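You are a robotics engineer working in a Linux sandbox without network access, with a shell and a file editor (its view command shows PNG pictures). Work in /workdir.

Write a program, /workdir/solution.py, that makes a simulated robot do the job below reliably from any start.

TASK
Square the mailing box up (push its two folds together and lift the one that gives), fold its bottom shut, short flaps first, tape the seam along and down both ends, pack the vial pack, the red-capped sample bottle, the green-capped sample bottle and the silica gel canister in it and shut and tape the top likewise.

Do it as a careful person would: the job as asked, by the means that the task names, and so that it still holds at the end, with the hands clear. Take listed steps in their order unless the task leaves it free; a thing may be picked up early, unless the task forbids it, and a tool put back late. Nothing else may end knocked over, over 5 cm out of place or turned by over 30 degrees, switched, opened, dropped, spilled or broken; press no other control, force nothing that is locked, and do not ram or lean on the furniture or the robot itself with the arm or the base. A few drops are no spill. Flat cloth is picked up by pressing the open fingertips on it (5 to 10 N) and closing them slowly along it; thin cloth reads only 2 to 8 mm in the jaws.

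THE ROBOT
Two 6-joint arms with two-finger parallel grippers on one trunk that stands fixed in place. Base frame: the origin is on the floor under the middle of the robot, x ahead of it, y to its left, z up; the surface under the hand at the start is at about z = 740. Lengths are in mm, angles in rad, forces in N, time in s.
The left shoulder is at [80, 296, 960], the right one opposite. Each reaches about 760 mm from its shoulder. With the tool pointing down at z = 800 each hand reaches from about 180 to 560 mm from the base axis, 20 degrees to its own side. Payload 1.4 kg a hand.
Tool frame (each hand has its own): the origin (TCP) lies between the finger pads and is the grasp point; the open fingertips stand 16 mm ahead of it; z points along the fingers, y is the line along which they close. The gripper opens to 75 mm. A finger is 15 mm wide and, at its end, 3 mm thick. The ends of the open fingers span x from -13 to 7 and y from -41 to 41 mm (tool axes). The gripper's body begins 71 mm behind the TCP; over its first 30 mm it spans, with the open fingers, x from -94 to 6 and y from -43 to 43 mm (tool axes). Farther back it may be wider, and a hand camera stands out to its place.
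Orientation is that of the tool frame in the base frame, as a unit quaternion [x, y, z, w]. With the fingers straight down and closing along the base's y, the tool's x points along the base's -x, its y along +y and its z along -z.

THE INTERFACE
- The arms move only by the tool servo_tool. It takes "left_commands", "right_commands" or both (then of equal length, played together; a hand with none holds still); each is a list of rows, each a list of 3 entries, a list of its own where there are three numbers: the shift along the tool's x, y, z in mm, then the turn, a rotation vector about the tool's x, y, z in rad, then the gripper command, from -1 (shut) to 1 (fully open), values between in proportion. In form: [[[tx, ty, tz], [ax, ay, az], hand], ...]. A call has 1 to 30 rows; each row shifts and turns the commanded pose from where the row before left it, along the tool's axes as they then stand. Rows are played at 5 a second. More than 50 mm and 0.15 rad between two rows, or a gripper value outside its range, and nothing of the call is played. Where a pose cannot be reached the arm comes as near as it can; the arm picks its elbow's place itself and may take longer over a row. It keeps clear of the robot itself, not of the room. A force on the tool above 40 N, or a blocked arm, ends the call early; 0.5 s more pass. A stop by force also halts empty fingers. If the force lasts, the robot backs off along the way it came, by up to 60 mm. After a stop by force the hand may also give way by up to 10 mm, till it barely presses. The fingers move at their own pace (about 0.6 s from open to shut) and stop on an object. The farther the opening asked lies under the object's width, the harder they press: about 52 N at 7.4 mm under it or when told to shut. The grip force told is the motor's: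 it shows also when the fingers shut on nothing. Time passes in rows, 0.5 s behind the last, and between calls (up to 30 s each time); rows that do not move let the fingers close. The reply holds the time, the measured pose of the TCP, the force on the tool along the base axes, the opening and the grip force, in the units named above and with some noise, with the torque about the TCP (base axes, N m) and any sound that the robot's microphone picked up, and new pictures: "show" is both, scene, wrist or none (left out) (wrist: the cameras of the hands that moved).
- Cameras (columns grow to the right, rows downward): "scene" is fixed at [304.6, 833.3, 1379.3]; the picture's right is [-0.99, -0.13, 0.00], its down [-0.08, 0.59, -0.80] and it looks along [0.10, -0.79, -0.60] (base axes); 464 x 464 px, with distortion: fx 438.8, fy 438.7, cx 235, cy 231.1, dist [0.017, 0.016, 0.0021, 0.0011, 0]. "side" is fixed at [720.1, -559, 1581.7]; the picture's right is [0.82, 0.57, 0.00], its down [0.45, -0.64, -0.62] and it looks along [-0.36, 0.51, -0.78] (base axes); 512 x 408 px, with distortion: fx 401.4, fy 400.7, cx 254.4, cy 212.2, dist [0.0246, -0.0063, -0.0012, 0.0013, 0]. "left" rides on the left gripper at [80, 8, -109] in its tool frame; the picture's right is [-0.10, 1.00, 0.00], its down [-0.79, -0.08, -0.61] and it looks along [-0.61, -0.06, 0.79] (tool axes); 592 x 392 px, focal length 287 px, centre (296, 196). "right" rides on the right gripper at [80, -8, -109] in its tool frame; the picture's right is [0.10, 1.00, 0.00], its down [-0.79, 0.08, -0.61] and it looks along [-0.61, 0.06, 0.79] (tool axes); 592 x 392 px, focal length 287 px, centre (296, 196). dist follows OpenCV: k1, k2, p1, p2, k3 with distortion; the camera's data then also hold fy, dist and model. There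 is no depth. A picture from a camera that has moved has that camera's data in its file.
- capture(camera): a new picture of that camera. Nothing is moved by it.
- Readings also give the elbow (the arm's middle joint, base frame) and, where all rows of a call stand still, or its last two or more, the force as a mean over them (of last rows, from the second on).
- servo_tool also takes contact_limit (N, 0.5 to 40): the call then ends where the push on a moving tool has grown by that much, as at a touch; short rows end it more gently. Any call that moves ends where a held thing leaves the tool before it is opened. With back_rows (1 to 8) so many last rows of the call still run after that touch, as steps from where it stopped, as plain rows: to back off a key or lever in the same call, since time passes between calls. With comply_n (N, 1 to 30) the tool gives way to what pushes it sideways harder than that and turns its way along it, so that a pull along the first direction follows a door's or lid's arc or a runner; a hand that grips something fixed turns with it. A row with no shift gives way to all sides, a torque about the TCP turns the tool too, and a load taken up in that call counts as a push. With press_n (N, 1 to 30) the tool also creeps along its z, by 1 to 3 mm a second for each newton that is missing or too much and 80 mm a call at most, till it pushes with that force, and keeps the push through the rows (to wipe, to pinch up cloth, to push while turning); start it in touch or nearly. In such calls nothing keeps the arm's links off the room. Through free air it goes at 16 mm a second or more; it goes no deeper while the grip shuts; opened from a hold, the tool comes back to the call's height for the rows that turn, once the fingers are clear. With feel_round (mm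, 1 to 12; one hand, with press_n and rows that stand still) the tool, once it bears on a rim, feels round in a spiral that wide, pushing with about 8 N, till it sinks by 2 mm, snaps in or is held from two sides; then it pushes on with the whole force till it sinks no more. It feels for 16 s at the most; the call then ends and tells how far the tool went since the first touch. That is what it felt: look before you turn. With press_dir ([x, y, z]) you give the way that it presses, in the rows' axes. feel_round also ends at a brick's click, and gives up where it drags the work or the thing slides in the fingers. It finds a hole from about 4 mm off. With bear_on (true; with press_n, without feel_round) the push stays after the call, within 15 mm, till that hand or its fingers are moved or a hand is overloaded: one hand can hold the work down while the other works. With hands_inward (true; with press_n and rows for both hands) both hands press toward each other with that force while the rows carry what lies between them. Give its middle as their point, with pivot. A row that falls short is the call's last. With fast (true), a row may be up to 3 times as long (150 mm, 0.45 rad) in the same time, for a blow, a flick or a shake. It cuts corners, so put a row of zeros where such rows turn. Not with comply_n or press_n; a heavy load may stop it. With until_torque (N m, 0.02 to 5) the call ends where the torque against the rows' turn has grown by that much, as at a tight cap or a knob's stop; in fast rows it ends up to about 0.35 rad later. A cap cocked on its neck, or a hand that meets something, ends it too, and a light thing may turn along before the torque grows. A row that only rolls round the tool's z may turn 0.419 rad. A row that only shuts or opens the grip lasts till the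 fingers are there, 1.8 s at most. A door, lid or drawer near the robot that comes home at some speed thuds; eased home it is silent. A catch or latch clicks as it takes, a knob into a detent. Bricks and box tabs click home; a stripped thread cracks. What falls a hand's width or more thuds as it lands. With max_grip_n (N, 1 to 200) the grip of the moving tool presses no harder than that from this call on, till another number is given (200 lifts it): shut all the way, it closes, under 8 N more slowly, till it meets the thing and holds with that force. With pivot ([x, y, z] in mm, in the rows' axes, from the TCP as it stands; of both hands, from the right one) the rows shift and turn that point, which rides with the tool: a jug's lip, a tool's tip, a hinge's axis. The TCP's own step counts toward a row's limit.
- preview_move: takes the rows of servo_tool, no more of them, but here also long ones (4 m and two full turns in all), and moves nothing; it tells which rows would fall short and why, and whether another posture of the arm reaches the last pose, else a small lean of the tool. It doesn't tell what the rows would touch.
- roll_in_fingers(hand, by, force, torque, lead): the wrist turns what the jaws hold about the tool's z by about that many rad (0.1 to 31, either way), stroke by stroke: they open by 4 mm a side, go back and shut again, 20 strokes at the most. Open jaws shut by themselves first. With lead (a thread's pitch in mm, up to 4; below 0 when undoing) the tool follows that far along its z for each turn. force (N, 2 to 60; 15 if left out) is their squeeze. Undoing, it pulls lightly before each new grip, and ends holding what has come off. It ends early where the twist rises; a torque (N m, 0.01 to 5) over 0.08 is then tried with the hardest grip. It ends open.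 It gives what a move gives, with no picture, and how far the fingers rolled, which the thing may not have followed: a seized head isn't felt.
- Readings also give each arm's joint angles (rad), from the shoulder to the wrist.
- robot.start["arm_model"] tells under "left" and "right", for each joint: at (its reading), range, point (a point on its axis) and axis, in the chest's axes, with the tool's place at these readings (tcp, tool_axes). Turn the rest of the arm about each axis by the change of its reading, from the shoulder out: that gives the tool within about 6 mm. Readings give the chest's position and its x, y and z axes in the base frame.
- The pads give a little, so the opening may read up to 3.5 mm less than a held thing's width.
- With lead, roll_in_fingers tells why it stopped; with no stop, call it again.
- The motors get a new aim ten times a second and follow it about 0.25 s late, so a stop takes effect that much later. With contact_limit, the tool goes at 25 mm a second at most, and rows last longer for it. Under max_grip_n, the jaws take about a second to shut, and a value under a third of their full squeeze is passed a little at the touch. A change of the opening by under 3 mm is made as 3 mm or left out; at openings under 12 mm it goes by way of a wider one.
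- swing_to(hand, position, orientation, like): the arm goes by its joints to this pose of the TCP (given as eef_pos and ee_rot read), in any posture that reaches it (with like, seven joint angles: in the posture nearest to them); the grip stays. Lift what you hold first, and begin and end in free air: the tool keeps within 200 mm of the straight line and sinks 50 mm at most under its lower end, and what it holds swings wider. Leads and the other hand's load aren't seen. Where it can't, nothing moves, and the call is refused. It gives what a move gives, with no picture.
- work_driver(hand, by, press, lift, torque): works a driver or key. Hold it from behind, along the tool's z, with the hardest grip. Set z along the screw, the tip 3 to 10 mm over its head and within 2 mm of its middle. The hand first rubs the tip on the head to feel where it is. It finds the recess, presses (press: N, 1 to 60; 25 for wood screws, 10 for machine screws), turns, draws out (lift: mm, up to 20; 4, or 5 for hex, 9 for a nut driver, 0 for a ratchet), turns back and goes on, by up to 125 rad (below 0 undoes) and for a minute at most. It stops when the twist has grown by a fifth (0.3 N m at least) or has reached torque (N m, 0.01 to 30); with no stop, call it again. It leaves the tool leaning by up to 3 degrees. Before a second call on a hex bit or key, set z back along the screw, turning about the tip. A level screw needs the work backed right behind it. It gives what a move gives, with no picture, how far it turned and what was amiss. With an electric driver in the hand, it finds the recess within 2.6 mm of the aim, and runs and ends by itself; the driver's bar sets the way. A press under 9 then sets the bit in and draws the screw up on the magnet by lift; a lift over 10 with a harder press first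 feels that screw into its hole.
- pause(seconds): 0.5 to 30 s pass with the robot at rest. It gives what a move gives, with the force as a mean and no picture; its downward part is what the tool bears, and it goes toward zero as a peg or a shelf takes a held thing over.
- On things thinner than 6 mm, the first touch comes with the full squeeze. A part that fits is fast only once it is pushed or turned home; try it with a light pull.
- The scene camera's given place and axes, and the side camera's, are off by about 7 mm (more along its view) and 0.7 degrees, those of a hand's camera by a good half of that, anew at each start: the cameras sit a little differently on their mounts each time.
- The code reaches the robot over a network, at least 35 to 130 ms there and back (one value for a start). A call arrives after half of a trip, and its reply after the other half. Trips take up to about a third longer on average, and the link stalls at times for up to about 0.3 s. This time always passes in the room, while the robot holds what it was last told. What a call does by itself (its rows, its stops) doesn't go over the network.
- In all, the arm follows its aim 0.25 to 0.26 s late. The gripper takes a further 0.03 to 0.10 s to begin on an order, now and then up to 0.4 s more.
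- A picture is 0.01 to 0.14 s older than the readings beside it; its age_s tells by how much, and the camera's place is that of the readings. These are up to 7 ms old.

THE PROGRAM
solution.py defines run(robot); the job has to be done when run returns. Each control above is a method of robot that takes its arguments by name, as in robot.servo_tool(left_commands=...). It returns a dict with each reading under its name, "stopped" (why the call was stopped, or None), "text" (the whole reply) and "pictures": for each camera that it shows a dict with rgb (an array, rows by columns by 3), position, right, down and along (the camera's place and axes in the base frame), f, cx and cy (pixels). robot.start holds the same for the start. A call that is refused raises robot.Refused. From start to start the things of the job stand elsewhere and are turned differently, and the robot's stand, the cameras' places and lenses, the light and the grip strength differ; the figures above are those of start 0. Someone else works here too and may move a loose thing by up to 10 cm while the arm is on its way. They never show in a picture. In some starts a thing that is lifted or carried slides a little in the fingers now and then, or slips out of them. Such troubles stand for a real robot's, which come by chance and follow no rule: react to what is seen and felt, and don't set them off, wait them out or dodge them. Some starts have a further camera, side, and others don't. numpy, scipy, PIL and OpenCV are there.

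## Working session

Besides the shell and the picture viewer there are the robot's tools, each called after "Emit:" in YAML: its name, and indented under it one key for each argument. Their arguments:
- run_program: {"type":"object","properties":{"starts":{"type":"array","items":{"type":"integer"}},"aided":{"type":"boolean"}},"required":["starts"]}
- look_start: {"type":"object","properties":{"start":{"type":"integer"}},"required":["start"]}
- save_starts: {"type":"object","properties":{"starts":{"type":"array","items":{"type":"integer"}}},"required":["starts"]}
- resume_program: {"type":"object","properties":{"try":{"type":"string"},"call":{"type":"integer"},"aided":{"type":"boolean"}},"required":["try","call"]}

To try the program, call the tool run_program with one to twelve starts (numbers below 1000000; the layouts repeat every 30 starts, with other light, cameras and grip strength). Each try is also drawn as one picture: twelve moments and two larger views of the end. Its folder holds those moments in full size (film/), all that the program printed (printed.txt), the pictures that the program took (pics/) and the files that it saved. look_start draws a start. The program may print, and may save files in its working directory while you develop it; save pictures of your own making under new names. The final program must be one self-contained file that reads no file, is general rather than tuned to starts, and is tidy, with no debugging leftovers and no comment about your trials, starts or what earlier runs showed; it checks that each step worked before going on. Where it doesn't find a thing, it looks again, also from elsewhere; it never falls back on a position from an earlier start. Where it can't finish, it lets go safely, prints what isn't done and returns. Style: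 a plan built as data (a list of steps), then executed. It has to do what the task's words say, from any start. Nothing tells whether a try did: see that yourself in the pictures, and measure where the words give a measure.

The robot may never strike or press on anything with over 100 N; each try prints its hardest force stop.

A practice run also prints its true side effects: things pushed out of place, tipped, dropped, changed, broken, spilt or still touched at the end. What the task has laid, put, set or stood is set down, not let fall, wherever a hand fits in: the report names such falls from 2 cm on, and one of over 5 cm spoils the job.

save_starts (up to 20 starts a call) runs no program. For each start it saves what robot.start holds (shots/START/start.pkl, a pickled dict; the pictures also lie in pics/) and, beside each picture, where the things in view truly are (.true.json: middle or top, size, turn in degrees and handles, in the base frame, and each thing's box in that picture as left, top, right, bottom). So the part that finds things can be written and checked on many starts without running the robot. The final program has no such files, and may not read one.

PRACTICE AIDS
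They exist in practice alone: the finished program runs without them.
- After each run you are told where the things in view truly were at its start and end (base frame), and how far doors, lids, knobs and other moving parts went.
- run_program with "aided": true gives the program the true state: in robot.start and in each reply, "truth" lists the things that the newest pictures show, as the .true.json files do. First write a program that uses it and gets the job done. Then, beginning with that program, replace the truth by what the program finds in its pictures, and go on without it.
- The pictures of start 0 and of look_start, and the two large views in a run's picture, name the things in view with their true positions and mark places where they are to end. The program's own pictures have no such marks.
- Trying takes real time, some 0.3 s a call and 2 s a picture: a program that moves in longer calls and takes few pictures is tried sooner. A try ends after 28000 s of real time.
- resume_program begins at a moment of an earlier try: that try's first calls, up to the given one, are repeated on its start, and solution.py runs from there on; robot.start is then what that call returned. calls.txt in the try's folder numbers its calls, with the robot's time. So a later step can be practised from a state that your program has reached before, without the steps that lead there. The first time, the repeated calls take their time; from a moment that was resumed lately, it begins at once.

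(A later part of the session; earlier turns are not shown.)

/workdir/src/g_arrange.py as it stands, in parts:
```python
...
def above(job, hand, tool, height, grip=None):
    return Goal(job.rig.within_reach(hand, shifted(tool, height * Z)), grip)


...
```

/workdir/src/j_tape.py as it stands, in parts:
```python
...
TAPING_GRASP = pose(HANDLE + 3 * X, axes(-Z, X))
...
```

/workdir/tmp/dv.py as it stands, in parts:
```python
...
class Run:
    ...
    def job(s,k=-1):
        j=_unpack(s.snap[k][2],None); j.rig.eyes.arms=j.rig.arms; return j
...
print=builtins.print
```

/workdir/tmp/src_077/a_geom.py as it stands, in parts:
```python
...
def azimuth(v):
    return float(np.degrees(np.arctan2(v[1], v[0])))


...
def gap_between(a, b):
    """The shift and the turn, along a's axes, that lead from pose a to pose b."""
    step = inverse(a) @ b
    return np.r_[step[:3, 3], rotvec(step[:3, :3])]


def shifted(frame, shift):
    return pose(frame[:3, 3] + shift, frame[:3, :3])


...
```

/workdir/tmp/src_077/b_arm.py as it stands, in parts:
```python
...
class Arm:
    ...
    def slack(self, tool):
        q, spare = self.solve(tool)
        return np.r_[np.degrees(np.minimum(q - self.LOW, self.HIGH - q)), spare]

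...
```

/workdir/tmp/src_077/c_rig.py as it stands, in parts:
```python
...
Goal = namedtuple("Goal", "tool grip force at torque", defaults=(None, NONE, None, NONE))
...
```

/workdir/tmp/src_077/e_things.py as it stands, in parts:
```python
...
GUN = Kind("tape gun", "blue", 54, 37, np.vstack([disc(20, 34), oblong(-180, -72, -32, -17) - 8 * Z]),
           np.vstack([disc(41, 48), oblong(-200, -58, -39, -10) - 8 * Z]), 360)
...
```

```bash
cd /workdir && for s in 17 31 32 34 35 36 38 40 41 42 45 46; do echo "=== $s"; cut -c1-170 runs/078_start$s/dev.txt | grep -v '^  [0-9-]' | head -${N:-16}; done
```

```text
=== 17
[29 t36] find the box and the t box [359. -22. 828.] az-94 sh2 fl[0. 0. 0. 0.] err[ 5. -1.  0.] -0.5 
[36 t61] last look None box [359. -22. 828.] az-94 sh2 fl[0. 0. 0. 0.] err[ 5. -1.  0.] -0.5 
[44 t70] last look None box [359. -22. 828.] az-94 sh2 fl[0. 0. 0. 0.] err[ 5. -1.  0.] -0.5 
[52 t79] last look None box [359. -22. 828.] az-94 sh2 fl[0. 0. 0. 0.] err[ 5. -1.  0.] -0.5 
[60 t88] last look None box [359. -22. 828.] az-94 sh2 fl[0. 0. 0. 0.] err[ 5. -1.  0.] -0.5 
[68 t98] last look None box [359. -22. 828.] az-94 sh2 fl[0. 0. 0. 0.] err[ 5. -1.  0.] -0.5 
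[76 t107] last look None box [359. -22. 828.] az-94 sh2 fl[0. 0. 0. 0.] err[ 5. -1.  0.] -0.5 
make room: vial pack: the vial pack does not stay where it was seen
[92 t133] last look None box [358. -21. 828.] az-93 sh2 fl[ 0.  0. -0.  0.] err[ 6. -2.  0.] -0.7 
[100 t142] last look None box [358. -21. 828.] az-93 sh2 fl[ 0.  0. -0.  0.] err[ 6. -2.  0.] -0.7 
[108 t152] last look None box [358. -21. 828.] az-93 sh2 fl[ 0.  0. -0.  0.] err[ 6. -2.  0.] -0.7 
[117 t162] last look None box [358. -21. 828.] az-93 sh2 fl[ 0.  0. -0.  0.] err[ 6. -2.  0.] -0.7 
[125 t171] last look None box [358. -21. 828.] az-93 sh2 fl[ 0.  0. -0.  0.] err[ 6. -2.  0.] -0.7 
[133 t180] last look None box [358. -21. 828.] az-93 sh2 fl[ 0.  0. -0.  0.] err[ 6. -2.  0.] -0.7 
make room: vial pack: the vial pack does not stay where it was seen
[149 t206] last look [6.  7.6 0. ] box [359. -21. 828.] az-93 sh2 fl[ 0.  0. -0.  0.] err[ 5. -2.  0.] -0.7 
=== 31
[29 t34] find the box and the t box [527.  50. 828.] az-89 sh2 fl[0. 0. 0. 0.] err[ 8. -2.  0.] -0.2 
[36 t57] last look [0.4 0.7 0. ] box [527.  50. 828.] az-89 sh2 fl[0. 0. 0. 0.] err[ 8. -2.  0.] -0.2 
[46 t77] make room: vial pack box [527.  50. 828.] az-89 sh2 fl[0. 0. 0. 0.] err[ 8. -2.  0.] -0.2 
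[53 t85] last look [-36.  58.   0.] box [527.  50. 828.] az-89 sh2 fl[0. 0. 0. 0.] err[ 8. -2.  0.] -0.2 
[65 t99] last look [-8. -4.  0.] box [527.  50. 828.] az-89 sh2 fl[0. 0. 0. 0.] err[ 8. -2.  0.] -0.2 
[73 t107] last look [-6. -5.  0.] box [527.  50. 828.] az-89 sh2 fl[0. 0. 0. 0.] err[ 8. -2.  0.] -0.2 
[83 t128] make room: red-capped  box [527.  50. 828.] az-89 sh2 fl[0. 0. 0. 0.] err[ 8. -2.  0.] -0.2 
[90 t136] last look [-0.2 -0.5  0. ] box [527.  50. 828.] az-89 sh2 fl[0. 0. 0. 0.] err[ 8. -2.  0.] -0.2 
[98 t152] make room: green-cappe box [527.  50. 828.] az-89 sh2 fl[0. 0. 0. 0.] err[ 8. -2.  0.] -0.2 
[98 t152] make room: silica gel  box [527.  50. 828.] az-89 sh2 fl[0. 0. 0. 0.] err[ 8. -2.  0.] -0.2 
[109 t174] slide the flat box int box [432.  38. 828.] az-91 sh2 fl[0. 0. 0. 0.] err[ 8. -1.  0.] -0.5 
[115 t183] last look [0. 0. 0.] box [432.  38. 828.] az-91 sh2 fl[0. 0. 0. 0.] err[ 8. -1.  0.] -0.5 
[128 t204] gun miss [ 6.4 -7.3  0.   0.   0.  -3. ] box [432.  38. 828.] az-91 sh2 fl[0. 0. 0. 0.] err[ 8. -1.  0.] -0.5 
[128 t204] lay the tape gun ready box [432.  38. 828.] az-91 sh2 fl[0. 0. 0. 0.] err[ 8. -1.  0.] -0.5 
[136 t222] span -26 box [432.  38. 828.] az-91 sh2 fl[0. 0. 0. 0.] err[ 7. -7.  0.] 0.5 lw=42
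[142 t241] over box [432.  38. 828.] az-91 sh2 fl[0. 0. 0. 0.] err[  6. -14.   0.] 0.5 lw=135
=== 32
[29 t35] find the box and the t box [398.   8. 828.] az-84 sh2 fl[0. 0. 0. 0.] err[-4. -2.  0.] 0.2 
[29 t35] make room: vial pack box [398.   8. 828.] az-84 sh2 fl[0. 0. 0. 0.] err[-4. -2.  0.] 0.2 
[36 t60] last look [-8.2 -0.5  0. ] box [398.   8. 828.] az-84 sh2 fl[0. 0. 0. 0.] err[-4. -2.  0.] 0.2 
[43 t67] last look [-8.7 -0.3  0. ] box [398.   8. 828.] az-84 sh2 fl[0. 0. 0. 0.] err[-4. -2.  0.] 0.2 
[51 t75] last look [-3.   1.5  0. ] box [398.   8. 828.] az-84 sh2 fl[0. 0. 0. 0.] err[-4. -2.  0.] 0.2 
[61 t94] make room: red-capped  box [398.   8. 828.] az-84 sh2 fl[0. 0. 0. 0.] err[-4. -2.  0.] 0.2 
[69 t104] last look [ 0.  -0.5  0. ] box [398.   8. 828.] az-84 sh2 fl[0. 0. 0. 0.] err[-4. -2.  0.] 0.2 
[78 t122] make room: green-cappe box [398.   8. 828.] az-84 sh2 fl[0. 0. 0. 0.] err[-4. -2.  0.] 0.2 
[85 t131] last look [-3.8 -1.2  0. ] box [398.   8. 828.] az-84 sh2 fl[0. 0. 0. 0.] err[-4. -2.  0.] 0.2 
[93 t149] make room: silica gel  box [398.   8. 828.] az-84 sh2 fl[0. 0. 0. 0.] err[-4. -2.  0.] 0.2 
[105 t169] slide the flat box int box [426.  33. 828.] az-89 sh2 fl[0. 0. 0. 0.] err[-4. -2.  0.] -0.1 
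[110 t178] last look [0. 0. 0.] box [426.  33. 828.] az-89 sh2 fl[0. 0. 0. 0.] err[-4. -2.  0.] -0.1 
[122 t198] gun miss [ 5.  -7.8  0.   0.   0.  -2.3] box [426.  33. 828.] az-89 sh2 fl[0. 0. 0. 0.] err[-4. -2.  0.] -0.1 
[122 t198] lay the tape gun ready box [426.  33. 828.] az-89 sh2 fl[0. 0. 0. 0.] err[-4. -2.  0.] -0.1 
[130 t216] span -25 box [426.  33. 828.] az-89 sh2 fl[0. 0. 0. 0.] err[-4. -7.  0.] -0.1 lw=42
[136 t235] over box [426.  33. 828.] az-89 sh2 fl[0. 0. 0. 0.] err[ -4. -11.   0.] -0.1 lw=135
=== 34
[29 t36] find the box and the t box [489.  55. 828.] az-101 sh2 fl[0. 0. 0. 0.] err[-3.  2.  0.] -0.2 
[36 t59] last look [ 0.6 -1.4  0. ] box [489.  55. 828.] az-101 sh2 fl[0. 0. 0. 0.] err[-3.  2.  0.] -0.2 
[46 t79] make room: vial pack box [489.  55. 828.] az-101 sh2 fl[0. 0. 0. 0.] err[-3.  2.  0.] -0.2 
[53 t86] last look [0.3 0.7 0. ] box [489.  55. 828.] az-101 sh2 fl[0. 0. 0. 0.] err[-3.  2.  0.] -0.2 
[62 t104] make room: red-capped  box [489.  55. 828.] az-101 sh2 fl[0. 0. 0. 0.] err[-3.  2.  0.] -0.2 
[69 t111] last look [-0.3 -0.3  0. ] box [489.  55. 828.] az-101 sh2 fl[0. 0. 0. 0.] err[-3.  2.  0.] -0.2 
[78 t129] make room: green-cappe box [489.  55. 828.] az-101 sh2 fl[0. 0. 0. 0.] err[-3.  2.  0.] -0.2 
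[78 t129] make room: silica gel  box [489.  55. 828.] az-101 sh2 fl[0. 0. 0. 0.] err[-3.  2.  0.] -0.2 
[90 t149] slide the flat box int box [432.  46. 828.] az-89 sh2 fl[0. 0. 0. 0.] err[-3.  2.  0.] 0.3 
[96 t159] last look [0. 0. 0.] box [432.  46. 828.] az-89 sh2 fl[0. 0. 0. 0.] err[-3.  2.  0.] 0.3 
[109 t180] gun miss [ 11.4 -10.8   0.    0.    0.   -2.7] box [432.  46. 828.] az-89 sh2 fl[0. 0. 0. 0.] err[-3.  2.  0.] 0.3 
[109 t180] lay the tape gun ready box [432.  46. 828.] az-89 sh2 fl[0. 0. 0. 0.] err[-3.  2.  0.] 0.3 
[117 t199] span -25 box [432.  46. 828.] az-89 sh2 fl[0. 0. 0. 0.] err[-2.  1.  0.] -0.7 lw=42
square the box up: a path leaves the arm's reach
[137 t253] over box [432.  99. 828.] az-90 sh48 fl[2. 0. 2. 0.] err[-3. 25.  0.] -1.3 lw=19
square the box up: a path leaves the arm's reach
=== 35
[29 t35] find the box and the t box [416.  -0. 828.] az-90 sh2 fl[0. 0. 0. 0.] err[-6.  5.  0.] 0.2 
[35 t57] last look [-1.1 -1.   0. ] box [416.  -0. 828.] az-90 sh2 fl[0. 0. 0. 0.] err[-6.  5.  0.] 0.2 
[43 t73] make room: vial pack box [416.  -0. 828.] az-90 sh2 fl[0. 0. 0. 0.] err[-6.  5.  0.] 0.2 
[50 t80] last look [0.7 1.3 0. ] box [416.  -0. 828.] az-90 sh2 fl[0. 0. 0. 0.] err[-6.  5.  0.] 0.2 
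[60 t99] make room: red-capped  box [416.  -0. 828.] az-90 sh2 fl[0. 0. 0. 0.] err[-6.  5.  0.] 0.2 
[67 t108] last look [ 6.  -2.5  0. ] box [416.  -0. 828.] az-90 sh2 fl[0. 0. 0. 0.] err[-6.  5.  0.] 0.2 
[75 t125] make room: green-cappe box [416.  -0. 828.] az-90 sh2 fl[0. 0. 0. 0.] err[-6.  5.  0.] 0.2 
[90 t146] last look [-0.7  0.1  0. ] box [416.  -0. 828.] az-90 sh2 fl[0. 0. 0. 0.] err[-6.  5.  0.] 0.2 
[98 t163] make room: silica gel  box [416.  -0. 828.] az-90 sh2 fl[0. 0. 0. 0.] err[-6.  5.  0.] 0.2 
[111 t185] slide the flat box int box [432.  35. 828.] az-91 sh2 fl[0. 0. 0. 0.] err[-7.  6.  0.] 0.8 
[117 t194] last look [0. 0. 0.] box [432.  35. 828.] az-91 sh2 fl[0. 0. 0. 0.] err[-7.  6.  0.] 0.8 
[129 t214] gun miss [ 3.3 -8.4  0.   0.   0.  -2.2] box [432.  35. 828.] az-91 sh2 fl[0. 0. 0. 0.] err[-7.  6.  0.] 0.8 
[129 t214] lay the tape gun ready box [432.  35. 828.] az-91 sh2 fl[0. 0. 0. 0.] err[-7.  6.  0.] 0.8 
[137 t232] span -27 box [432.  35. 828.] az-91 sh2 fl[0. 0. 0. 0.] err[-8. -1.  0.] 0.8 lw=43
[143 t252] over box [432.  35. 828.] az-91 sh2 fl[0. 0. 0. 0.] err[-8. -6.  0.] 0.8 lw=135
[147 t259] square the box up box [431.  24. 828.] az-90 sh92 fl[0. 0. 0. 0.] err[-7.  5.  0.] 0.1 lw=91
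=== 36
find the box and the things: the red-capped sample bottle is not in sight
find the box and the things: the red-capped sample bottle is not in sight
find the box and the things: the red-capped sample bottle is not in sight
find the box and the things: the red-capped sample bottle is not in sight
Not done: find the box and the things; make room: vial pack; make room: red-capped sample bottle; make room: green-capped sample bottle; make room: silica gel canister; s
real 710 s 102 pics
=== 38
[29 t34] find the box and the t box [511.  54. 828.] az-90 sh2 fl[0. 0. 0. 0.] err[-1.  1.  0.] 0.2 
[29 t34] make room: vial pack box [511.  54. 828.] az-90 sh2 fl[0. 0. 0. 0.] err[-1.  1.  0.] 0.2 
make room: red-capped sample bottle: there is no place for the red-capped sample bottle
make room: red-capped sample bottle: there is no place for the red-capped sample bottle
make room: red-capped sample bottle: there is no place for the red-capped sample bottle
make room: red-capped sample bottle: there is no place for the red-capped sample bottle
make room: red-capped sample bottle: there is no place for the red-capped sample bottle
make room: red-capped sample bottle: there is no place for the red-capped sample bottle
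make room: red-capped sample bottle: there is no place for the red-capped sample bottle
Not done: make room: red-capped sample bottle; make room: green-capped sample bottle; make room: silica gel canister; slide the flat box into reach; lay the tape gun read
real 316 s 22 pics
=== 40
[29 t38] find the box and the t box [386.  -6. 828.] az-99 sh2 fl[0. 0. 0. 0.] err[0. 2. 0.] -0.1 
[37 t61] last look [-1.6 -0.   0. ] box [386.  -6. 828.] az-99 sh2 fl[0. 0. 0. 0.] err[0. 2. 0.] -0.1 
[47 t80] make room: vial pack box [386.  -6. 828.] az-99 sh2 fl[0. 0. 0. 0.] err[0. 2. 0.] -0.1 
[54 t88] last look [-1. -1.  0.] box [386.  -6. 828.] az-99 sh2 fl[0. 0. 0. 0.] err[0. 2. 0.] -0.1 
[63 t106] make room: red-capped  box [386.  -6. 828.] az-99 sh2 fl[0. 0. 0. 0.] err[0. 2. 0.] -0.1 
[70 t114] last look [-0.2  0.2  0. ] box [386.  -6. 828.] az-99 sh2 fl[0. 0. 0. 0.] err[0. 2. 0.] -0.1 
[78 t133] make room: green-cappe box [386.  -6. 828.] az-99 sh2 fl[0. 0. 0. 0.] err[0. 2. 0.] -0.1 
[86 t144] last look [ 1.6 -0.4  0. ] box [386.  -6. 828.] az-99 sh2 fl[0. 0. 0. 0.] err[0. 2. 0.] -0.1 
[94 t163] make room: silica gel  box [386.  -6. 828.] az-99 sh2 fl[0. 0. 0. 0.] err[0. 2. 0.] -0.1 
[109 t186] slide the flat box int box [427.  31. 828.] az-93 sh2 fl[0. 0. 0. 0.] err[-0.  2.  0.] 0.5 
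[116 t198] last look [0. 0. 0.] box [427.  31. 828.] az-93 sh2 fl[0. 0. 0. 0.] err[-0.  2.  0.] 0.5 
[128 t219] gun miss [ 5.  -7.8  0.   0.   0.  -2.7] box [427.  31. 828.] az-93 sh2 fl[0. 0. 0. 0.] err[-0.  2.  0.] 0.5 
[128 t219] lay the tape gun ready box [427.  31. 828.] az-93 sh2 fl[0. 0. 0. 0.] err[-0.  2.  0.] 0.5 
[136 t238] span -25 box [427.  31. 828.] az-93 sh2 fl[0. 0. 0. 0.] err[-1. -4.  0.] 0.5 lw=42
[142 t258] over box [427.  31. 828.] az-93 sh2 fl[0. 0. 0. 0.] err[-2. -8.  0.] 0.5 lw=135
[146 t267] square the box up box [424.  21. 828.] az-93 sh91 fl[0. 0. 0. 0.] err[1. 2. 0.] -0.2 lw=91
=== 41
[29 t34] find the box and the t box [442.   9. 828.] az-90 sh2 fl[0. 0. 0. 0.] err[ 0. -2.  0.] 0.5 
[37 t58] last look [-0.6 -1.7  0. ] box [442.   9. 828.] az-90 sh2 fl[0. 0. 0. 0.] err[ 0. -2.  0.] 0.5 
[45 t76] make room: vial pack box [442.   9. 828.] az-90 sh2 fl[0. 0. 0. 0.] err[ 0. -2.  0.] 0.5 
make room: red-capped sample bottle: there is no place for the red-capped sample bottle
make room: red-capped sample bottle: there is no place for the red-capped sample bottle
make room: red-capped sample bottle: there is no place for the red-capped sample bottle
make room: red-capped sample bottle: there is no place for the red-capped sample bottle
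make room: red-capped sample bottle: there is no place for the red-capped sample bottle
make room: red-capped sample bottle: there is no place for the red-capped sample bottle
make room: red-capped sample bottle: there is no place for the red-capped sample bottle
Not done: make room: red-capped sample bottle; make room: green-capped sample bottle; make room: silica gel canister; slide the flat box into reach; lay the tape gun read
real 385 s 30 pics
=== 42
[29 t36] find the box and the t box [434.   7. 828.] az-92 sh2 fl[0. 0. 0. 0.] err[5. 4. 0.] 0.4 
[36 t62] last look [0.8 0.1 0. ] box [434.   7. 828.] az-92 sh2 fl[0. 0. 0. 0.] err[5. 4. 0.] 0.4 
[45 t80] make room: vial pack box [434.   7. 828.] az-92 sh2 fl[0. 0. 0. 0.] err[5. 4. 0.] 0.4 
[52 t89] last look [ 8.3 -0.3  0. ] box [434.   7. 828.] az-92 sh2 fl[0. 0. 0. 0.] err[5. 4. 0.] 0.4 
[61 t99] last look [ 1.  -1.5  0. ] box [434.   7. 828.] az-92 sh2 fl[0. 0. 0. 0.] err[5. 4. 0.] 0.4 
[70 t117] make room: red-capped  box [434.   7. 828.] az-92 sh2 fl[0. 0. 0. 0.] err[5. 4. 0.] 0.4 
[78 t127] last look [0.  0.7 0. ] box [434.   7. 828.] az-92 sh2 fl[0. 0. 0. 0.] err[5. 4. 0.] 0.4 
[87 t145] make room: green-cappe box [434.   7. 828.] az-92 sh2 fl[0. 0. 0. 0.] err[5. 4. 0.] 0.4 
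[94 t153] last look [-2.5 -0.5  0. ] box [434.   7. 828.] az-92 sh2 fl[0. 0. 0. 0.] err[5. 4. 0.] 0.4 
[103 t172] make room: silica gel  box [434.   7. 828.] az-92 sh2 fl[0. 0. 0. 0.] err[5. 4. 0.] 0.4 
[114 t191] slide the flat box int box [433.  37. 828.] az-91 sh2 fl[0. 0. 0. 0.] err[3. 3. 0.] -0.4 
[119 t200] last look [0. 0. 0.] box [433.  37. 828.] az-91 sh2 fl[0. 0. 0. 0.] err[3. 3. 0.] -0.4 
[131 t220] gun miss [ 3.5 -8.3  0.   0.   0.  -2.5] box [433.  37. 828.] az-91 sh2 fl[0. 0. 0. 0.] err[3. 3. 0.] -0.4 
[131 t220] lay the tape gun ready box [433.  37. 828.] az-91 sh2 fl[0. 0. 0. 0.] err[3. 3. 0.] -0.4 
[139 t238] span -25 box [433.  37. 828.] az-91 sh2 fl[0. 0. 0. 0.] err[ 3. -3.  0.] 0.6 lw=41
[145 t257] over box [433.  37. 828.] az-91 sh2 fl[0. 0. 0. 0.] err[  1. -12.   0.] 0.6 lw=135
=== 45
[29 t34] find the box and the t box [454.   7. 828.] az-90 sh2 fl[0. 0. 0. 0.] err[ 6. -2.  0.] -0.3 
[37 t60] last look [ 1.5 -3.8  0. ] box [454.   7. 828.] az-90 sh2 fl[0. 0. 0. 0.] err[ 6. -2.  0.] -0.3 
[45 t78] make room: vial pack box [454.   7. 828.] az-90 sh2 fl[0. 0. 0. 0.] err[ 6. -2.  0.] -0.3 
[51 t84] last look [-3. -1.  0.] box [454.   7. 828.] az-90 sh2 fl[0. 0. 0. 0.] err[ 6. -2.  0.] -0.3 
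[61 t104] make room: red-capped  box [454.   7. 828.] az-90 sh2 fl[0. 0. 0. 0.] err[ 6. -2.  0.] -0.3 
[68 t112] last look [-32.   33.5   0. ] box [454.   7. 828.] az-90 sh2 fl[0. 0. 0. 0.] err[ 6. -2.  0.] -0.3 
[84 t131] last look [ 1. -1.  0.] box [454.   7. 828.] az-90 sh2 fl[0. 0. 0. 0.] err[ 6. -2.  0.] -0.3 
[92 t147] make room: green-cappe box [454.   7. 828.] az-90 sh2 fl[0. 0. 0. 0.] err[ 6. -2.  0.] -0.3 
[92 t147] make room: silica gel  box [454.   7. 828.] az-90 sh2 fl[0. 0. 0. 0.] err[ 6. -2.  0.] -0.3 
[104 t169] slide the flat box int box [431.  38. 828.] az-88 sh2 fl[0. 0. 0. 0.] err[ 29. -33.   0.] -1.5 
[110 t179] last look [0. 0. 0.] box [431.  38. 828.] az-88 sh2 fl[0. 0. 0. 0.] err[ 29. -33.   0.] -1.5 
[122 t199] gun miss [ 6.7 -7.4  0.   0.   0.  -3.1] box [431.  38. 828.] az-88 sh2 fl[0. 0. 0. 0.] err[ 29. -33.   0.] -1.5 
[122 t199] lay the tape gun ready box [431.  38. 828.] az-88 sh2 fl[0. 0. 0. 0.] err[ 29. -33.   0.] -1.5 
[130 t217] span -92 box [431.  38. 828.] az-88 sh2 fl[0. 0. 0. 0.] err[ 29. -33.   0.] -1.5 
[136 t236] over box [431.  38. 828.] az-88 sh2 fl[0. 0. 0. 0.] err[ 29. -33.   0.] -1.5 
square the box up: the box is not where it should be
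=== 46
[29 t36] find the box and the t box [485.  31. 828.] az-77 sh2 fl[0. 0. 0. 0.] err[8. 2. 0.] 0.2 
  !stop 35 stopped in row 3 (left hand): the force on the tool passed its limit at 40 N (the readings are from after the stop); the commanded pose is now the mea
[37 t64] last look [ 8.5 -0.4  0. ] box [485.  31. 828.] az-77 sh2 fl[0. 0. 0. 0.] err[8. 2. 0.] 0.2 
  !stop 45 stopped in row 3 (left hand): the force on the tool passed its limit at 40 N (the readings are from after the stop); the commanded pose is now the mea
[47 t76] last look [12.3 -0.1  0. ] box [485.  31. 828.] az-77 sh2 fl[0. 0. 0. 0.] err[8. 2. 0.] 0.2 
make room: vial pack: there is no room to take the vial pack
[69 t109] last look [-1.8 -0.9  0. ] box [485.  32. 828.] az-77 sh2 fl[3. 0. 0. 0.] err[8. 1. 0.] 0.2 
[78 t128] make room: vial pack box [485.  32. 828.] az-77 sh2 fl[3. 0. 0. 0.] err[8. 1. 0.] 0.2 
[84 t134] last look [ 0.  -0.5  0. ] box [485.  32. 828.] az-77 sh2 fl[3. 0. 0. 0.] err[8. 1. 0.] 0.2 
[94 t154] make room: red-capped  box [485.  32. 828.] az-77 sh2 fl[3. 0. 0. 0.] err[8. 1. 0.] 0.2 
[94 t154] make room: green-cappe box [485.  32. 828.] az-77 sh2 fl[3. 0. 0. 0.] err[8. 1. 0.] 0.2 
[101 t162] last look [-1.2  0.8  0. ] box [485.  32. 828.] az-77 sh2 fl[3. 0. 0. 0.] err[8. 1. 0.] 0.2 
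[111 t182] make room: silica gel  box [485.  32. 828.] az-77 sh2 fl[3. 0. 0. 0.] err[8. 1. 0.] 0.2 
[124 t206] slide the flat box int box [429.  42. 828.] az-87 sh2 fl[0. 0. 0. 0.] err[8. 2. 0.] 0.4 
[130 t216] last look [0. 0. 0.] box [429.  42. 828.] az-87 sh2 fl[0. 0. 0. 0.] err[8. 2. 0.] 0.4 
[143 t238] gun miss [  4.4 -13.3   0.    0.    0.   -0.9] box [429.  42. 828.] az-87 sh2 fl[0. 0. 0. 0.] err[8. 2. 0.] 0.4 
```

```bash
cd /workdir && cat tmp/dv.py; cat lg; for s in 31 ; do cut -c1-170 runs/078_start$s/dev.txt | grep -v '^  [0-9-]' | tail -n +17 | head -20; done
```

```text
import pickle,json,glob,sys,time,os
for f in sorted(glob.glob('/workdir/src/?_*.py'))+['/workdir/src/dev.py']: exec(compile(open(f).read(),f,'exec'))
arms={h:Arm(h) for h in HANDS}
def rd(st,h): return pose(st[h+'_eef_pos'],Rotation.from_quat(st[h+'_ee_rot']).as_matrix())
def mkview(st,n,pic):
    balls=np.vstack([arms[h].balls(rd(st,h),st[h+'_width']) for h in HANDS if h!=n])
    v=View(n,pic,rd(st,n) if n in HANDS else None,balls)
    if n in HANDS: v.hide_gripper(st[n+'_width'])
    return v
def shot(s):
    st=pickle.load(open(f'/workdir/shots/{s}/start.pkl','rb')); T={}
    for f in glob.glob(f'/workdir/shots/{s}/pics/*.true.json'):
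        for t in json.load(open(f))['things']: T[t['name'].replace('mailing box ','')]=t
    return st,T,[mkview(st,n,p) for n,p in st['pictures'].items()]
def rundir(r):
    r,*s=str(r).split(':'); return glob.glob(f'/workdir/runs/{int(r):03d}_'+(f'start{s[0]}' if s else '*'))[0]
class Run:
    def __init__(s,r):
        s.d=rundir(r); s.__dict__.update(pickle.load(open(s.d+'/log.pkl','rb'))); s.V={v[0]:v for v in s.views}
        fs=sorted(f for f in glob.glob(s.d+'/pics/*.png') if '/000_' not in f); fs=fs[len(fs)-len(s.views):]; s.files=dict(zip(s.V,fs))
    def view(s,no,cal=True):
        _,name,reading,w,balls,err=s.V[no]; f=s.files[no]; assert name in f,(f,name); c=json.load(open(f[:-4]+'.json')); c['rgb']=cv2.imread(f)[...,::-1].copy()
        v=View(name,c,reading,balls); v.no=no
        if name in HANDS: v.hide_gripper(w)
        if cal: E=Eyes({h:Arm(h) for h in HANDS}); E.errors=err; v.frame=E.camera(v)
        return v
    def truth(s,upto=10**9):
        T={}
        for e in s.log[:upto-s.base+1]:
            for t in e[1].get('truth') or []: T[t['name'].replace('mailing box ','')]=t
        return T
    def job(s,k=-1):
        j=_unpack(s.snap[k][2],None); j.rig.eyes.arms=j.rig.arms; return j
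def draw(v,box,k=2):
    im=cv2.resize(v.rgb,None,fx=k,fy=k,interpolation=cv2.INTER_CUBIC)
    c=box.corners() if isinstance(box,Box) else box; m,n,e=v.rim(c)
    if len(m):
        px=v.project(m@c.reshape(-1,3)); o=v.find_edges(px,n,3)
        for p,x in zip(px,o): cv2.circle(im,tuple(((p+.5)*k-.5).round().astype(int)),max(1,k//2+1),(0,255,0) if abs(x)<1 else (255,255,0) if abs(x)<3 else (255,0,0),-1)
    return im
def mont(ims,cols,sc=1,out='/workdir/tmp/m.png'):
    h=max(i.shape[0] for i in ims); w=max(i.shape[1] for i in ims); W=np.zeros((h*((len(ims)+cols-1)//cols),w*cols,3),np.uint8)
    for k,i in enumerate(ims): W[k//cols*h:k//cols*h+i.shape[0],k%cols*w:k%cols*w+i.shape[1]]=i
    cv2.imwrite(out,cv2.resize(W,None,fx=sc,fy=sc,interpolation=cv2.INTER_AREA)[...,::-1])
def trueflat(T):
    m=T.get('mailing box')
    if m: return flat_box(vec(*m['centre'])+85*heading(m['yaw']),m['yaw'])
    k=T.get('back wall') or T['left wall']; a=azimuth(vec(*k['axis']))+90; return flat_box(vec(*k['centre'])+(-85 if 'back wall' in T else 120)*heading(a),a)
def clearance(a,b): return (np.linalg.norm(a[:,None,:3]-b[None,:,:3],axis=2)-a[:,None,3]-b[None,:,3]).min()
def ortho(v,c,yaw,z,W=120,H=120,s=2):
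    a,b=np.meshgrid(np.arange(W*s)/s-W/2,H/2-np.arange(H*s)/s); P=level(c,z)+a[...,None]*heading(yaw)+b[...,None]*heading(yaw+90)
    return v.sample(v.rgb,v.project(P)).copy()
def gridon(im,s=2,step=20):
    H,W=im.shape[:2]
    for x in range(-400,401,step):
        for y in range(-400,401,step): cv2.circle(im,(int(W/2+x*s),int(H/2+y*s)),2 if x==y==0 else 1,(0,255,0),-1)
    return im
print=builtins.print
#!/usr/bin/env python3
# lg run[:start] from to [names]
exec(open('/workdir/tmp/dv.py').read())
R=Run(sys.argv[1]); a,b=int(sys.argv[2]),int(sys.argv[3]); T=R.truth(a); j=R.job(0 if R.base else 1); hs=sys.argv[4] if len(sys.argv)>4 else 'lr'; extra=sys.argv[5].split(',') if len(sys.argv)>5 else []
for i in range(a,min(b+1,R.base+len(R.log))):
    n,r,aim=R.log[i-R.base]
    for t in r.get('truth') or []: T[t['name'].replace('mailing box ','')]=t
    if 'left_eef_pos' not in r: continue
    o=f"{i} {n[:4]}"
    for h in HANDS:
        if h[0] in hs: o+=f" {h[0].upper()}{carry(j.rig.arms[h].true_pose(rd(r,h)),TIP).round()} F{vec(*r[h+'_contact_force']).round()} w{r[h+'_width']:.0f}"
    m=T.get('mailing box',{}); o+=f" {m.get('centre')} {m.get('yaw')} t{m.get('tilt')} "+' '.join(f"{sh(k)}={t['now']:.0f}" for k,t in T.items() if 'now' in t and abs(t['now'])>3 and k not in('right wall','left wall'))
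    for e in extra: o+=' '+str([(t['centre'],t.get('yaw'),t.get('tilt')) for k,t in T.items() if e in k])
    print(o.replace('. ',' ').replace('.]',']').replace('.0,',',').replace('  ',' '),(r.get('stopped') or '')[:60],*[l[7:] for l in r['text'].split('\n') if l.startswith('heard')])
[147 t250] square the box up box [429.  25. 828.] az-90 sh91 fl[0. 0. 0. 0.] err[ 9. -0.  0.] 0.1 lw=92
[157 t274] stand it bottom up box [417. -15. 876.] az109 sh86 fl[-1. -1. -0.  2.] err[ 6.  2. -0.] 0.0 lw=86
[169 t294] n9 {'left': 104, 'right': 102} box [417. -15. 876.] az109 sh86 fl[-1. -1. -0.  2.] err[10. -9. -0.] 2.0 lbf=102 rbf=101 lw=88
[171 t308] reached {'left': 162, 'right': 156} box [417. -15. 876.] az109 sh86 fl[-1. -1. -0.  2.] err[10. -9. -0.] 2.0 lbf=158 rbf=151 lw=88
[175 t316] bottom: fold the short box [417. -17. 876.] az111 sh88 fl[-2. 92. -1. 92.] err[ 7.  4. -0.] -0.5 lbf=96 rbf=92 lw=88
[185 t347] rolled box [ 435. -148.  876.] az114 sh88 fl[-1. 92. -2. 92.] err[ 6. -4. -0.] -0.2 bbf=81 lbf=96 rbf=92 lw=89
[190 t359] bottom: fold the far l box [ 432. -151.  876.] az114 sh89 fl[46. 92. -2. 92.] err[ 7.  3. -0.] -0.1 bbf=48 lbf=96 rbf=92 lw=89
[200 t389] rolled box [ 432. -105.  876.] az129 sh88 fl[48. 92. -1. 92.] err[ 4. -1. -0.] -0.1 bbf=47 fbf=82 lbf=96 rbf=92 lw=88
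[205 t398] bottom: fold the near  box [ 431. -106.  876.] az129 sh88 fl[46. 92. 47. 92.] err[ 6.  3. -0.] -0.4 bbf=47 fbf=48 lbf=96 rbf=92 lw=88
bottom: tape the seam: the tape gun does not stay where it was seen
bottom: tape the seam: the tape gun does not stay where it was seen
bottom: tape the seam: the tape gun does not stay where it was seen
Not done: bottom: tape the seam; tip it onto its side; stand it on its bottom; pack the vial pack; pack the red-capped sample bottle; pack the green-capped sample bottle;
real 1203 s 82 pics
```

```bash
cd /workdir && cat src/d_vision.py
```

```text
# ---------------------------------------------------------------- the box's shape

CARD = 3.5
LONG, SHORT = 240.0, 170.0
WALL_HEIGHTS = vec(101, 94, 101, 94)
FLAP, SLOT = 86.0, 7.0
CUBE = np.array([(a, b, c) for a in (-1, 1) for b in (-1, 1) for c in (-1, 1)], float)


@dataclass(frozen=True)
class Box:
    """Frame in the middle of the tube: x along the long walls, z along the tube.

    The sides count from the long wall at -y through +x. flaps[0] are at -z, flaps[1] at +z; 0 is open, 90 is shut.
    """
    frame: np.ndarray
    shear: float = 90.0
    flaps: np.ndarray = field(default_factory=lambda: np.zeros((2, 4)))

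    def changed(self, by):
        """Shifted and turned along the base's axes (6 numbers), sheared (1) and with its flaps moved (8)."""
        frame = pose(self.frame[:3, 3] + by[:3], turn(by[3:6]) @ self.frame[:3, :3])
        return Box(frame, self.shear + by[6], self.flaps + by[7:].reshape(2, 4))

    @property
    def middle(self):
        return carry(self.frame, vec(SHORT / 2 * cos(self.shear), SHORT / 2 * (sin(self.shear) - 1), 0))

    def corners(self):
        """The eight corners of each of the four walls and the eight flaps."""
        lean = SHORT * heading(self.shear)
        start = vec(-LONG / 2, -SHORT / 2, 0) + np.array([0 * X, LONG * X, LONG * X + lean, lean])
        run = np.roll(start, -1, 0) - start
        length = np.linalg.norm(run, axis=1)[:, None]
        along = run / length
        out = np.c_[along[:, 1], -along[:, 0], np.zeros(4)]
        middle, rise = start + run / 2 + out * CARD / 2, WALL_HEIGHTS[:, None] / 2 * Z
        centres, halves = [middle], [(run / 2, out * CARD / 2, rise)]
        for end, angles in zip((-1, 1), self.flaps[:, :, None]):
            way = end * Z * cos(angles) - out * sin(angles)
            face = out * cos(angles) + end * Z * sin(angles)
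            centres.append(middle + end * rise + way * FLAP / 2)
            halves.append((along * (length - SLOT) / 2, face * CARD / 2, way * FLAP / 2))
        halves = np.concatenate([np.stack(h, 1) for h in halves])
        return carry(self.frame, np.concatenate(centres)[:, None] + CUBE @ halves)


# ---------------------------------------------------------------- pictures

def camera_pose(picture):
    return pose(picture["position"], axes(vec(*picture["along"]), vec(*picture["right"])))


class View:
    """One picture. `reading` is the pose read for the hand that carries the camera, if one does."""

    def __init__(self, name, picture, reading, balls):
        self.name, self.reading, self.balls, self.rgb = name, reading, balls, picture["rgb"]
        self.focal = vec(picture["f"], picture.get("fy") or picture["f"])
        self.centre = vec(picture["cx"], picture["cy"])
        self.dist = np.zeros(5) if picture.get("dist") is None else np.array(picture["dist"], float)
        self.given = self.frame = camera_pose(picture)
        self.masks = None
        self.size = vec(*self.rgb.shape[1::-1])
        self.colour = cv2.GaussianBlur(self.rgb.astype(np.float32), (0, 0), 0.7)
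        red, green, blue = np.moveaxis(self.colour + 6, 2, 0)
        self.warmth = red - blue
        warm = (red > 1.3 * blue) & (red > green) | (red > 258) & (blue < 220)
        self.tan = (warm & (red < 2.1 * green) & (green > 1.08 * blue)).astype(np.float32)
        self.free = np.ones(self.rgb.shape[:2], np.float32)

    def tape(self):
        red, green, blue = np.moveaxis(self.colour + 6, 2, 0)
        return ((red > 1.7 * blue) & (green > blue) & (red > 1.1 * green)).astype(np.float32)

    def hide_gripper(self, width):
        finger = np.array([(7, -2, 18), (-14, -2, 18), (7, 6, 18), (-14, 6, 18),
                           (7, -2, -71), (-96, -2, -71), (7, 30, -71), (-96, 30, -71)], float)
        parts = [(finger + Y * width / 2) * vec(1, side, 1) for side in (-1, 1)]
        for part in parts + [vec(-44, 0, -100) + CUBE * vec(54, 55, 34)]:
            pixels = self.project(carry(self.reading, part))
            cv2.fillConvexPoly(self.free, cv2.convexHull(pixels.astype(np.int32)), 0)
        self.free = cv2.erode(self.free, np.ones((21, 21), np.uint8))

    def project(self, points, frame=None):
        frame = self.frame if frame is None else frame
        local = (points - frame[:3, 3]) @ frame[:3, :3]
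        flat = np.clip(local[..., :2] / np.maximum(local[..., 2:], 1), -6, 6)
        x, y = flat[..., 0], flat[..., 1]
        k1, k2, p1, p2, k3 = self.dist
        r = np.minimum(x * x + y * y, 1.5)
        bent = np.stack([x * k + 2 * p1 * x * y + p2 * (r + 2 * x * x), y * k + p1 * (r + 2 * y * y) + 2 * p2 * x * y], -1)
        return bent * self.focal + self.centre - 0.5

    @staticmethod
    def sample(image, pixels):
        pixels = pixels.astype(np.float32)
        values = cv2.remap(image, np.atleast_2d(pixels[..., 0]), np.atleast_2d(pixels[..., 1]), cv2.INTER_LINEAR)
        return values.reshape(pixels.shape[:-1] + image.shape[2:])

    def sees(self, points):
        """Which of the points lie in the picture and are not behind an arm."""
        pixels = self.project(points)
        seen = (self.sample(self.free, pixels) > 0.99) & (pixels > 4).all(-1) & (pixels < self.size - 5).all(-1)
        rays = points - self.frame[:3, 3]
        reach = np.linalg.norm(rays, axis=-1, keepdims=True)
        centres = self.balls[:, :3] - self.frame[:3, 3]
        depth = rays / reach @ centres.T
        near = (centres ** 2).sum(1) - depth ** 2 < self.balls[:, 3] ** 2
        return seen & ~(near & (depth > 0) & (depth < reach + 40)).any(-1)

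    def silhouette(self, corners):
        """The mask that convex solids cover, and each solid's outline as a ring of corner numbers."""
        mask, rings = np.zeros(self.rgb.shape[:2], np.uint8), []
        for solid in self.project(corners).astype(np.float32):
            ring = cv2.convexHull(solid, returnPoints=False)[:, 0]
            cv2.fillConvexPoly(mask, np.round(solid[ring] * 8).astype(np.int32), 1, shift=3)
            rings.append(ring)
        return mask, rings

    def rim(self, corners):
        """Points on the solids' common outline, as weights of all their corners; their normals; their edges."""
        mask, rings = self.silhouette(corners)
        flat, count = corners.reshape(-1, 3), corners.shape[1]
        pixels = self.project(flat)
        mixes, normals, edges = [], [], []
        for solid, ring in enumerate(rings):
            ring = ring + solid * count
            for a, b in zip(ring, np.roll(ring, -1)):
                run = pixels[b] - pixels[a]
                if norm(run) < 10:
                    continue
                number = int(min(24, norm(run) / 4))
                mix = np.zeros((number, len(flat)))
                mix[:, b] = (np.arange(number) + 1) / (number + 1)
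                mix[:, a] = 1 - mix[:, b]
                mixes.append(mix)
                normals += [vec(run[1], -run[0]) / norm(run)] * number
                edges += [len(mixes)] * number
        if not mixes:
            return np.zeros((0, len(flat))), np.zeros((0, 2)), np.zeros(0, int)
        mixes, normals, edges = np.vstack(mixes), np.array(normals), np.array(edges)
        outside = self.project(mixes @ flat)[:, None] + normals[:, None] * vec(2.2, 3.5, 5)[:, None]
        keep = (self.sample(mask.astype(np.float32), outside).max(1) < 0.3) & self.sees(mixes @ flat)
        return mixes[keep], normals[keep], edges[keep]

    def find_edges(self, pixels, normals, reach):
        """How far along each normal the card ends; nan where it does not."""
        steps = np.arange(-reach - 3, reach + 4.0)
        line = pixels[:, None] + normals[:, None] * steps[:, None]
        warmth, tan, free = (self.sample(image, line) for image in (self.warmth, self.tan, self.free))
        drop = warmth[:, :-2] - warmth[:, 2:]
        before, peak, after = drop[:, 1:-3], drop[:, 2:-2], drop[:, 3:-1]
        inside = np.maximum(tan[:, :-6], tan[:, 1:-5]) > 0.5
        fits = (peak >= before) & (peak > after) & (peak > 6) & inside & (tan[:, 6:] < 0.5) & (free[:, 6:] > 0.99)
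        score = fits * np.sqrt(np.abs(peak)) / (1 + (2 * steps[3:-3] / reach) ** 2)
        rows, best = np.arange(len(pixels)), score.argmax(1)
        a, b, c = before[rows, best], peak[rows, best], after[rows, best]
        return np.where(fits[rows, best], steps[3:-3][best] + (c - a) / (2 * (2 * b - a - c) + 1e-6), np.nan)


Fit = namedtuple("Fit", "box share counts doubt errors spread")
Fit.__doc__ = "The fitted box, the share of its outline that was found, each view's (found, visible) points, and the spreads."


class Eyes:
    """Fits the box's outline to pictures, and with it the errors of both arms and of all cameras."""
    SLOTS = {"left": slice(0, 18), "right": slice(18, 36), "scene": slice(36, 42), "side": slice(42, 48)}
    ARM_SPREAD = [1.5, 2, 2, 2.5, 2.5, 1.5] + [8, 6, 5, 0.8, 0.8, 0.3] + [3, 3, 3, 0.35, 0.35, 0.35]
    CAMERA_SPREAD = [7, 7, 12, 0.7, 0.7, 0.7]
    WOBBLE = vec(0.6, 0.6, 0.6, 0.12, 0.12, 0.12)

    def __init__(self, arms):
        self.arms = arms
        self.errors = np.zeros(48)
        self.spread = np.diag(vec(*self.ARM_SPREAD * 2, *self.CAMERA_SPREAD * 2) ** 2)

    def camera(self, view, errors=None):
        """Where a view's camera truly stood."""
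        own = self.errors[self.SLOTS[view.name]] if errors is None else errors
        if view.reading is None:
            return view.given @ nudge(own)
        return self.arms[view.name].true_pose(view.reading, own) @ inverse(view.reading) @ view.given @ nudge(own[12:])

    def sensitivity(self, view):
        own = self.errors[self.SLOTS[view.name]]
        base = self.camera(view, own)
        return np.array([gap_between(base, self.camera(view, own + e * 0.01)) for e in np.eye(len(own))]).T / 0.01

    def fit(self, views, box, loose, reaches=(24, 16, 10, 6, 4, 3)):
        free, known = np.flatnonzero(loose), len(self.errors)
        first = known + len(free)
        prior = np.zeros((first + 6 * len(views),) * 2)
        prior[:known, :known] = np.linalg.inv(self.spread)
        prior[known:, known:] = np.diag(np.r_[loose[free], np.tile(self.WOBBLE, len(views))] ** -2.0)
        state, change = np.zeros(len(prior)), np.zeros(15)
        slopes = [self.sensitivity(view) for view in views]
        for reach in np.repeat(reaches, 2):
            corners = box.changed(change).corners()
            moved = [box.changed(change + e * 0.01).corners().reshape(-1, 3) for e in np.eye(15)[free]]
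            normal, pull, counts = prior.copy(), -prior @ state, np.zeros((len(views), 2))
            for number, view in enumerate(views):
                slot, own = self.SLOTS[view.name], slice(first + 6 * number, first + 6 * number + 6)
                view.frame = self.camera(view, self.errors[slot] + state[slot]) @ nudge(state[own])
                mixes, normals, edges = view.rim(corners)
                if len(mixes) < 8:
                    continue
                points = mixes @ corners.reshape(-1, 3)
                pixels = view.project(points)
                offsets = view.find_edges(pixels, normals, reach)
                weights = np.nan_to_num((1 + (offsets / (0.4 * reach)) ** 2) ** -2.0)
                counts[number] = (np.abs(offsets) < 2).sum(), len(offsets)
                weights /= (np.bincount(edges)[edges] / 2 + 2) * (0.15 * reach) ** 2
                others = [view.project(points, view.frame @ nudge(e * 0.01)) for e in np.eye(6)]
                others += [view.project(mixes @ c) for c in moved]
                rates = ((np.array(others) - pixels) * normals).sum(-1).T / 0.01
                rows = np.zeros((len(pixels), len(prior)))
                rows[:, own], rows[:, slot], rows[:, known:first] = rates[:, :6], rates[:, :6] @ slopes[number], rates[:, 6:]
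                normal += rows.T @ (rows * weights[:, None])
                pull += rows.T @ (weights * np.nan_to_num(offsets))
            state += np.linalg.solve(normal, pull)
            change[free] = state[known:first]
        doubt, others = np.zeros(15), np.r_[:known, first:len(prior)]
        doubt[free] = np.sqrt(np.diag(np.linalg.inv(normal))[known:first])
        spread = np.linalg.inv(normal[np.ix_(others, others)])
        return Fit(box.changed(change), counts[:, 0].sum() / max(counts[:, 1].sum(), 40), counts, doubt,
                   self.errors + state[:known], spread[:known, :known])

    def learn(self, fit):
        self.errors, self.spread = fit.errors, fit.spread
        for hand, arm in self.arms.items():
            arm.errors = self.errors[self.SLOTS[hand]][:12]


def looseness(shift=0.0, yaw=0.0, shear=0.0, lower=(0, 0, 0, 0), upper=(0, 0, 0, 0), tilt=0.0):
    """How far each of the box's 15 numbers may be from what is expected."""
    return vec(shift, shift, 3 * tilt, tilt, tilt, yaw, shear, *lower, *upper)


def flat_box(centre, angle):
    """The flat box with the given middle; `angle` points to the fold that gives."""
    along = heading(angle)
    return Box(pose(level(centre, TABLE + CARD + SHORT / 2) - along * SHORT / 2, axes(cross(along, Z), along)), 2.2)


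def upright_box(centre, angle, flaps):
    """The box standing on its lower flaps, open or shut; `angle` is the azimuth of its length."""
    height = WALL_HEIGHTS[0] / 2 + (2 if flaps[0, 0] > 45 else FLAP)
    return Box(pose(level(centre, TABLE + height), turn(Z, angle)), 90.0, flaps)


class Chart:
    """A grid of 5 mm cells on the table, onto which pictures are laid."""
    CELL = 5.0
    XY = np.stack(np.meshgrid(np.arange(0, 900, CELL), np.arange(-800, 800, CELL), indexing="ij"), -1)

    @classmethod
    def lay(cls, view, image, height):
        """The image's values on the cells at that height, and which of the cells the view sees."""
        points = np.dstack([cls.XY, np.full(cls.XY.shape[:2], height)])
        return view.sample(image, view.project(points)), view.sees(points[::2, ::2]).repeat(2, 0).repeat(2, 1)

    @classmethod
    def distance(cls, place):
        return np.linalg.norm(cls.XY - place[:2], axis=-1)


def spot_flat_box(views):
    """Roughly where the flat box lies: the tan patch that best matches its outline."""
    layers = [Chart.lay(view, view.tan, TABLE + 10) for view in views]
    evidence = sum((2 * tan - 1) * seen for tan, seen in layers) / np.maximum(sum(seen for _, seen in layers), 1)
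    offsets = np.stack(np.meshgrid(*[np.arange(-280, 281, Chart.CELL)] * 2, indexing="ij"), -1)
    best = (0, None)
    for angle in range(-180, 0, 5):
        beyond = (np.abs(offsets @ turn(Z, angle)[:2, :2]) - vec(205, 136)).max(-1)
        scores = cv2.filter2D(evidence, -1, np.select([beyond < 0, beyond < 30], [1.0, -1.0]), borderType=cv2.BORDER_CONSTANT)
        cell = np.unravel_index(scores.argmax(), scores.shape)
        if scores[cell] > best[0]:
            best = (scores[cell], flat_box(Chart.XY[cell], angle))
    if best[0] < 2000:
        raise Trouble("the flat box is not in sight")
    return best[1]


def flat_place(box):
    """The middle of the flat box, and the azimuth of the fold that gives."""
    return level(box.frame[:3, 3] + box.frame[:3, 0] * SHORT / 2, TABLE), azimuth(box.frame[:3, 0])


def right_way_round(views, box):
    """The slots between the upper flaps lie off the middle, away from the fold that gives."""
    centre, angle = flat_place(box)
    grid = np.stack(np.meshgrid(np.arange(-52, -17.0), np.r_[-125:-60:5, 65:130:5], [11.0], indexing="ij"), -1)[:, :, 0]

    def slot_darkness(way):
        points, darkness = carry(pose(centre, turn(Z, way)), grid), []
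        for view in views:
            seen = view.sees(points).all(0)
            if seen.sum() > 5:
                profile = view.sample(view.colour[..., 0], view.project(points))[:, seen].mean(1)
                darkness.append(1 - profile.min() / np.median(profile))
        return np.mean(darkness or [0])

    return flat_box(centre, max((angle, angle + 180), key=slot_darkness))
```

```bash
cd /workdir && ./lg 78:31 205 216 r "tape gun"; cat > tmp/q1.py <<'E'
exec(open('/workdir/tmp/dv.py').read())
R=Run('78:31'); k=[i for i,s in enumerate(R.snap) if 'tape the seam' in (s[1] or '')][0]; j=R.job(k)
p=j.things[GUN.name]; t=p@TAPING_GRASP; print(p[:3,3],azimuth(p[:3,0]),t[:3,3],j.rig.slack('right',Goal(t)))
for h in (36,65,130,170): g=above(j,'right',t,h); print(h,gap_between(shifted(t,h*Z),g.tool),j.rig.slack('right',g))
E
python3 tmp/q1.py
```

```text
206 serv R[ 472 -514 924] F[-8 6 -4] w75 [365, -153, 876.0] -51.0 t90 bbf=47 fbf=48 lbf=96 rbf=92 bw=92 [([479, -461, 769.0], 70, 0)] 
207 serv R[ 471 -515 887] F[ 1 -1 1] w75 [365, -153, 876.0] -51.0 t90 bbf=47 fbf=48 lbf=96 rbf=92 bw=92 [([479, -461, 769.0], 70, 0)] 
209 serv R[ 365 -329 1036] F[ 3 -1 1] w75 [365, -153, 876.0] -51.0 t90 bbf=47 fbf=48 lbf=96 rbf=92 bw=92 [([479, -461, 769.0], 70, 0)] 
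211 serv R[ 362 -329 1034] F[ 2 -1 3] w75 [365, -153, 876.0] -51.0 t90 bbf=47 fbf=48 lbf=96 rbf=92 bw=92 [([479, -461, 769.0], 70, 0)] 
212 serv R[ 468 -519 925] F[-9 6 -3] w75 [365, -153, 876.0] -51.0 t90 bbf=47 fbf=48 lbf=96 rbf=92 bw=92 [([479, -461, 769.0], 70, 0)] 
213 serv R[ 468 -518 886] F[ 6 -3 3] w75 [365, -153, 876.0] -51.0 t90 bbf=47 fbf=48 lbf=96 rbf=92 bw=92 [([479, -461, 769.0], 70, 0)] 
215 serv R[ 365 -327 1037] F[ 4 -1 2] w75 [365, -153, 876.0] -51.0 t90 bbf=47 fbf=48 lbf=96 rbf=92 bw=92 [([479, -461, 769.0], 70, 0)] 
[ 489.  -416.5  740. ] 67.0 [ 473.7 -515.4  769. ] 35.12732155399397
36 [0. 0. 0. 0. 0. 0.] 30.66785480206695
65 [0. 0. 0. 0. 0. 0.] 25.508469038819605
130 [0. 0. 0. 0. 0. 0.] 12.026353396969784
170 [ 0.   0.   0.  -2.  -0.2  0. ] 6.117759359348019
```

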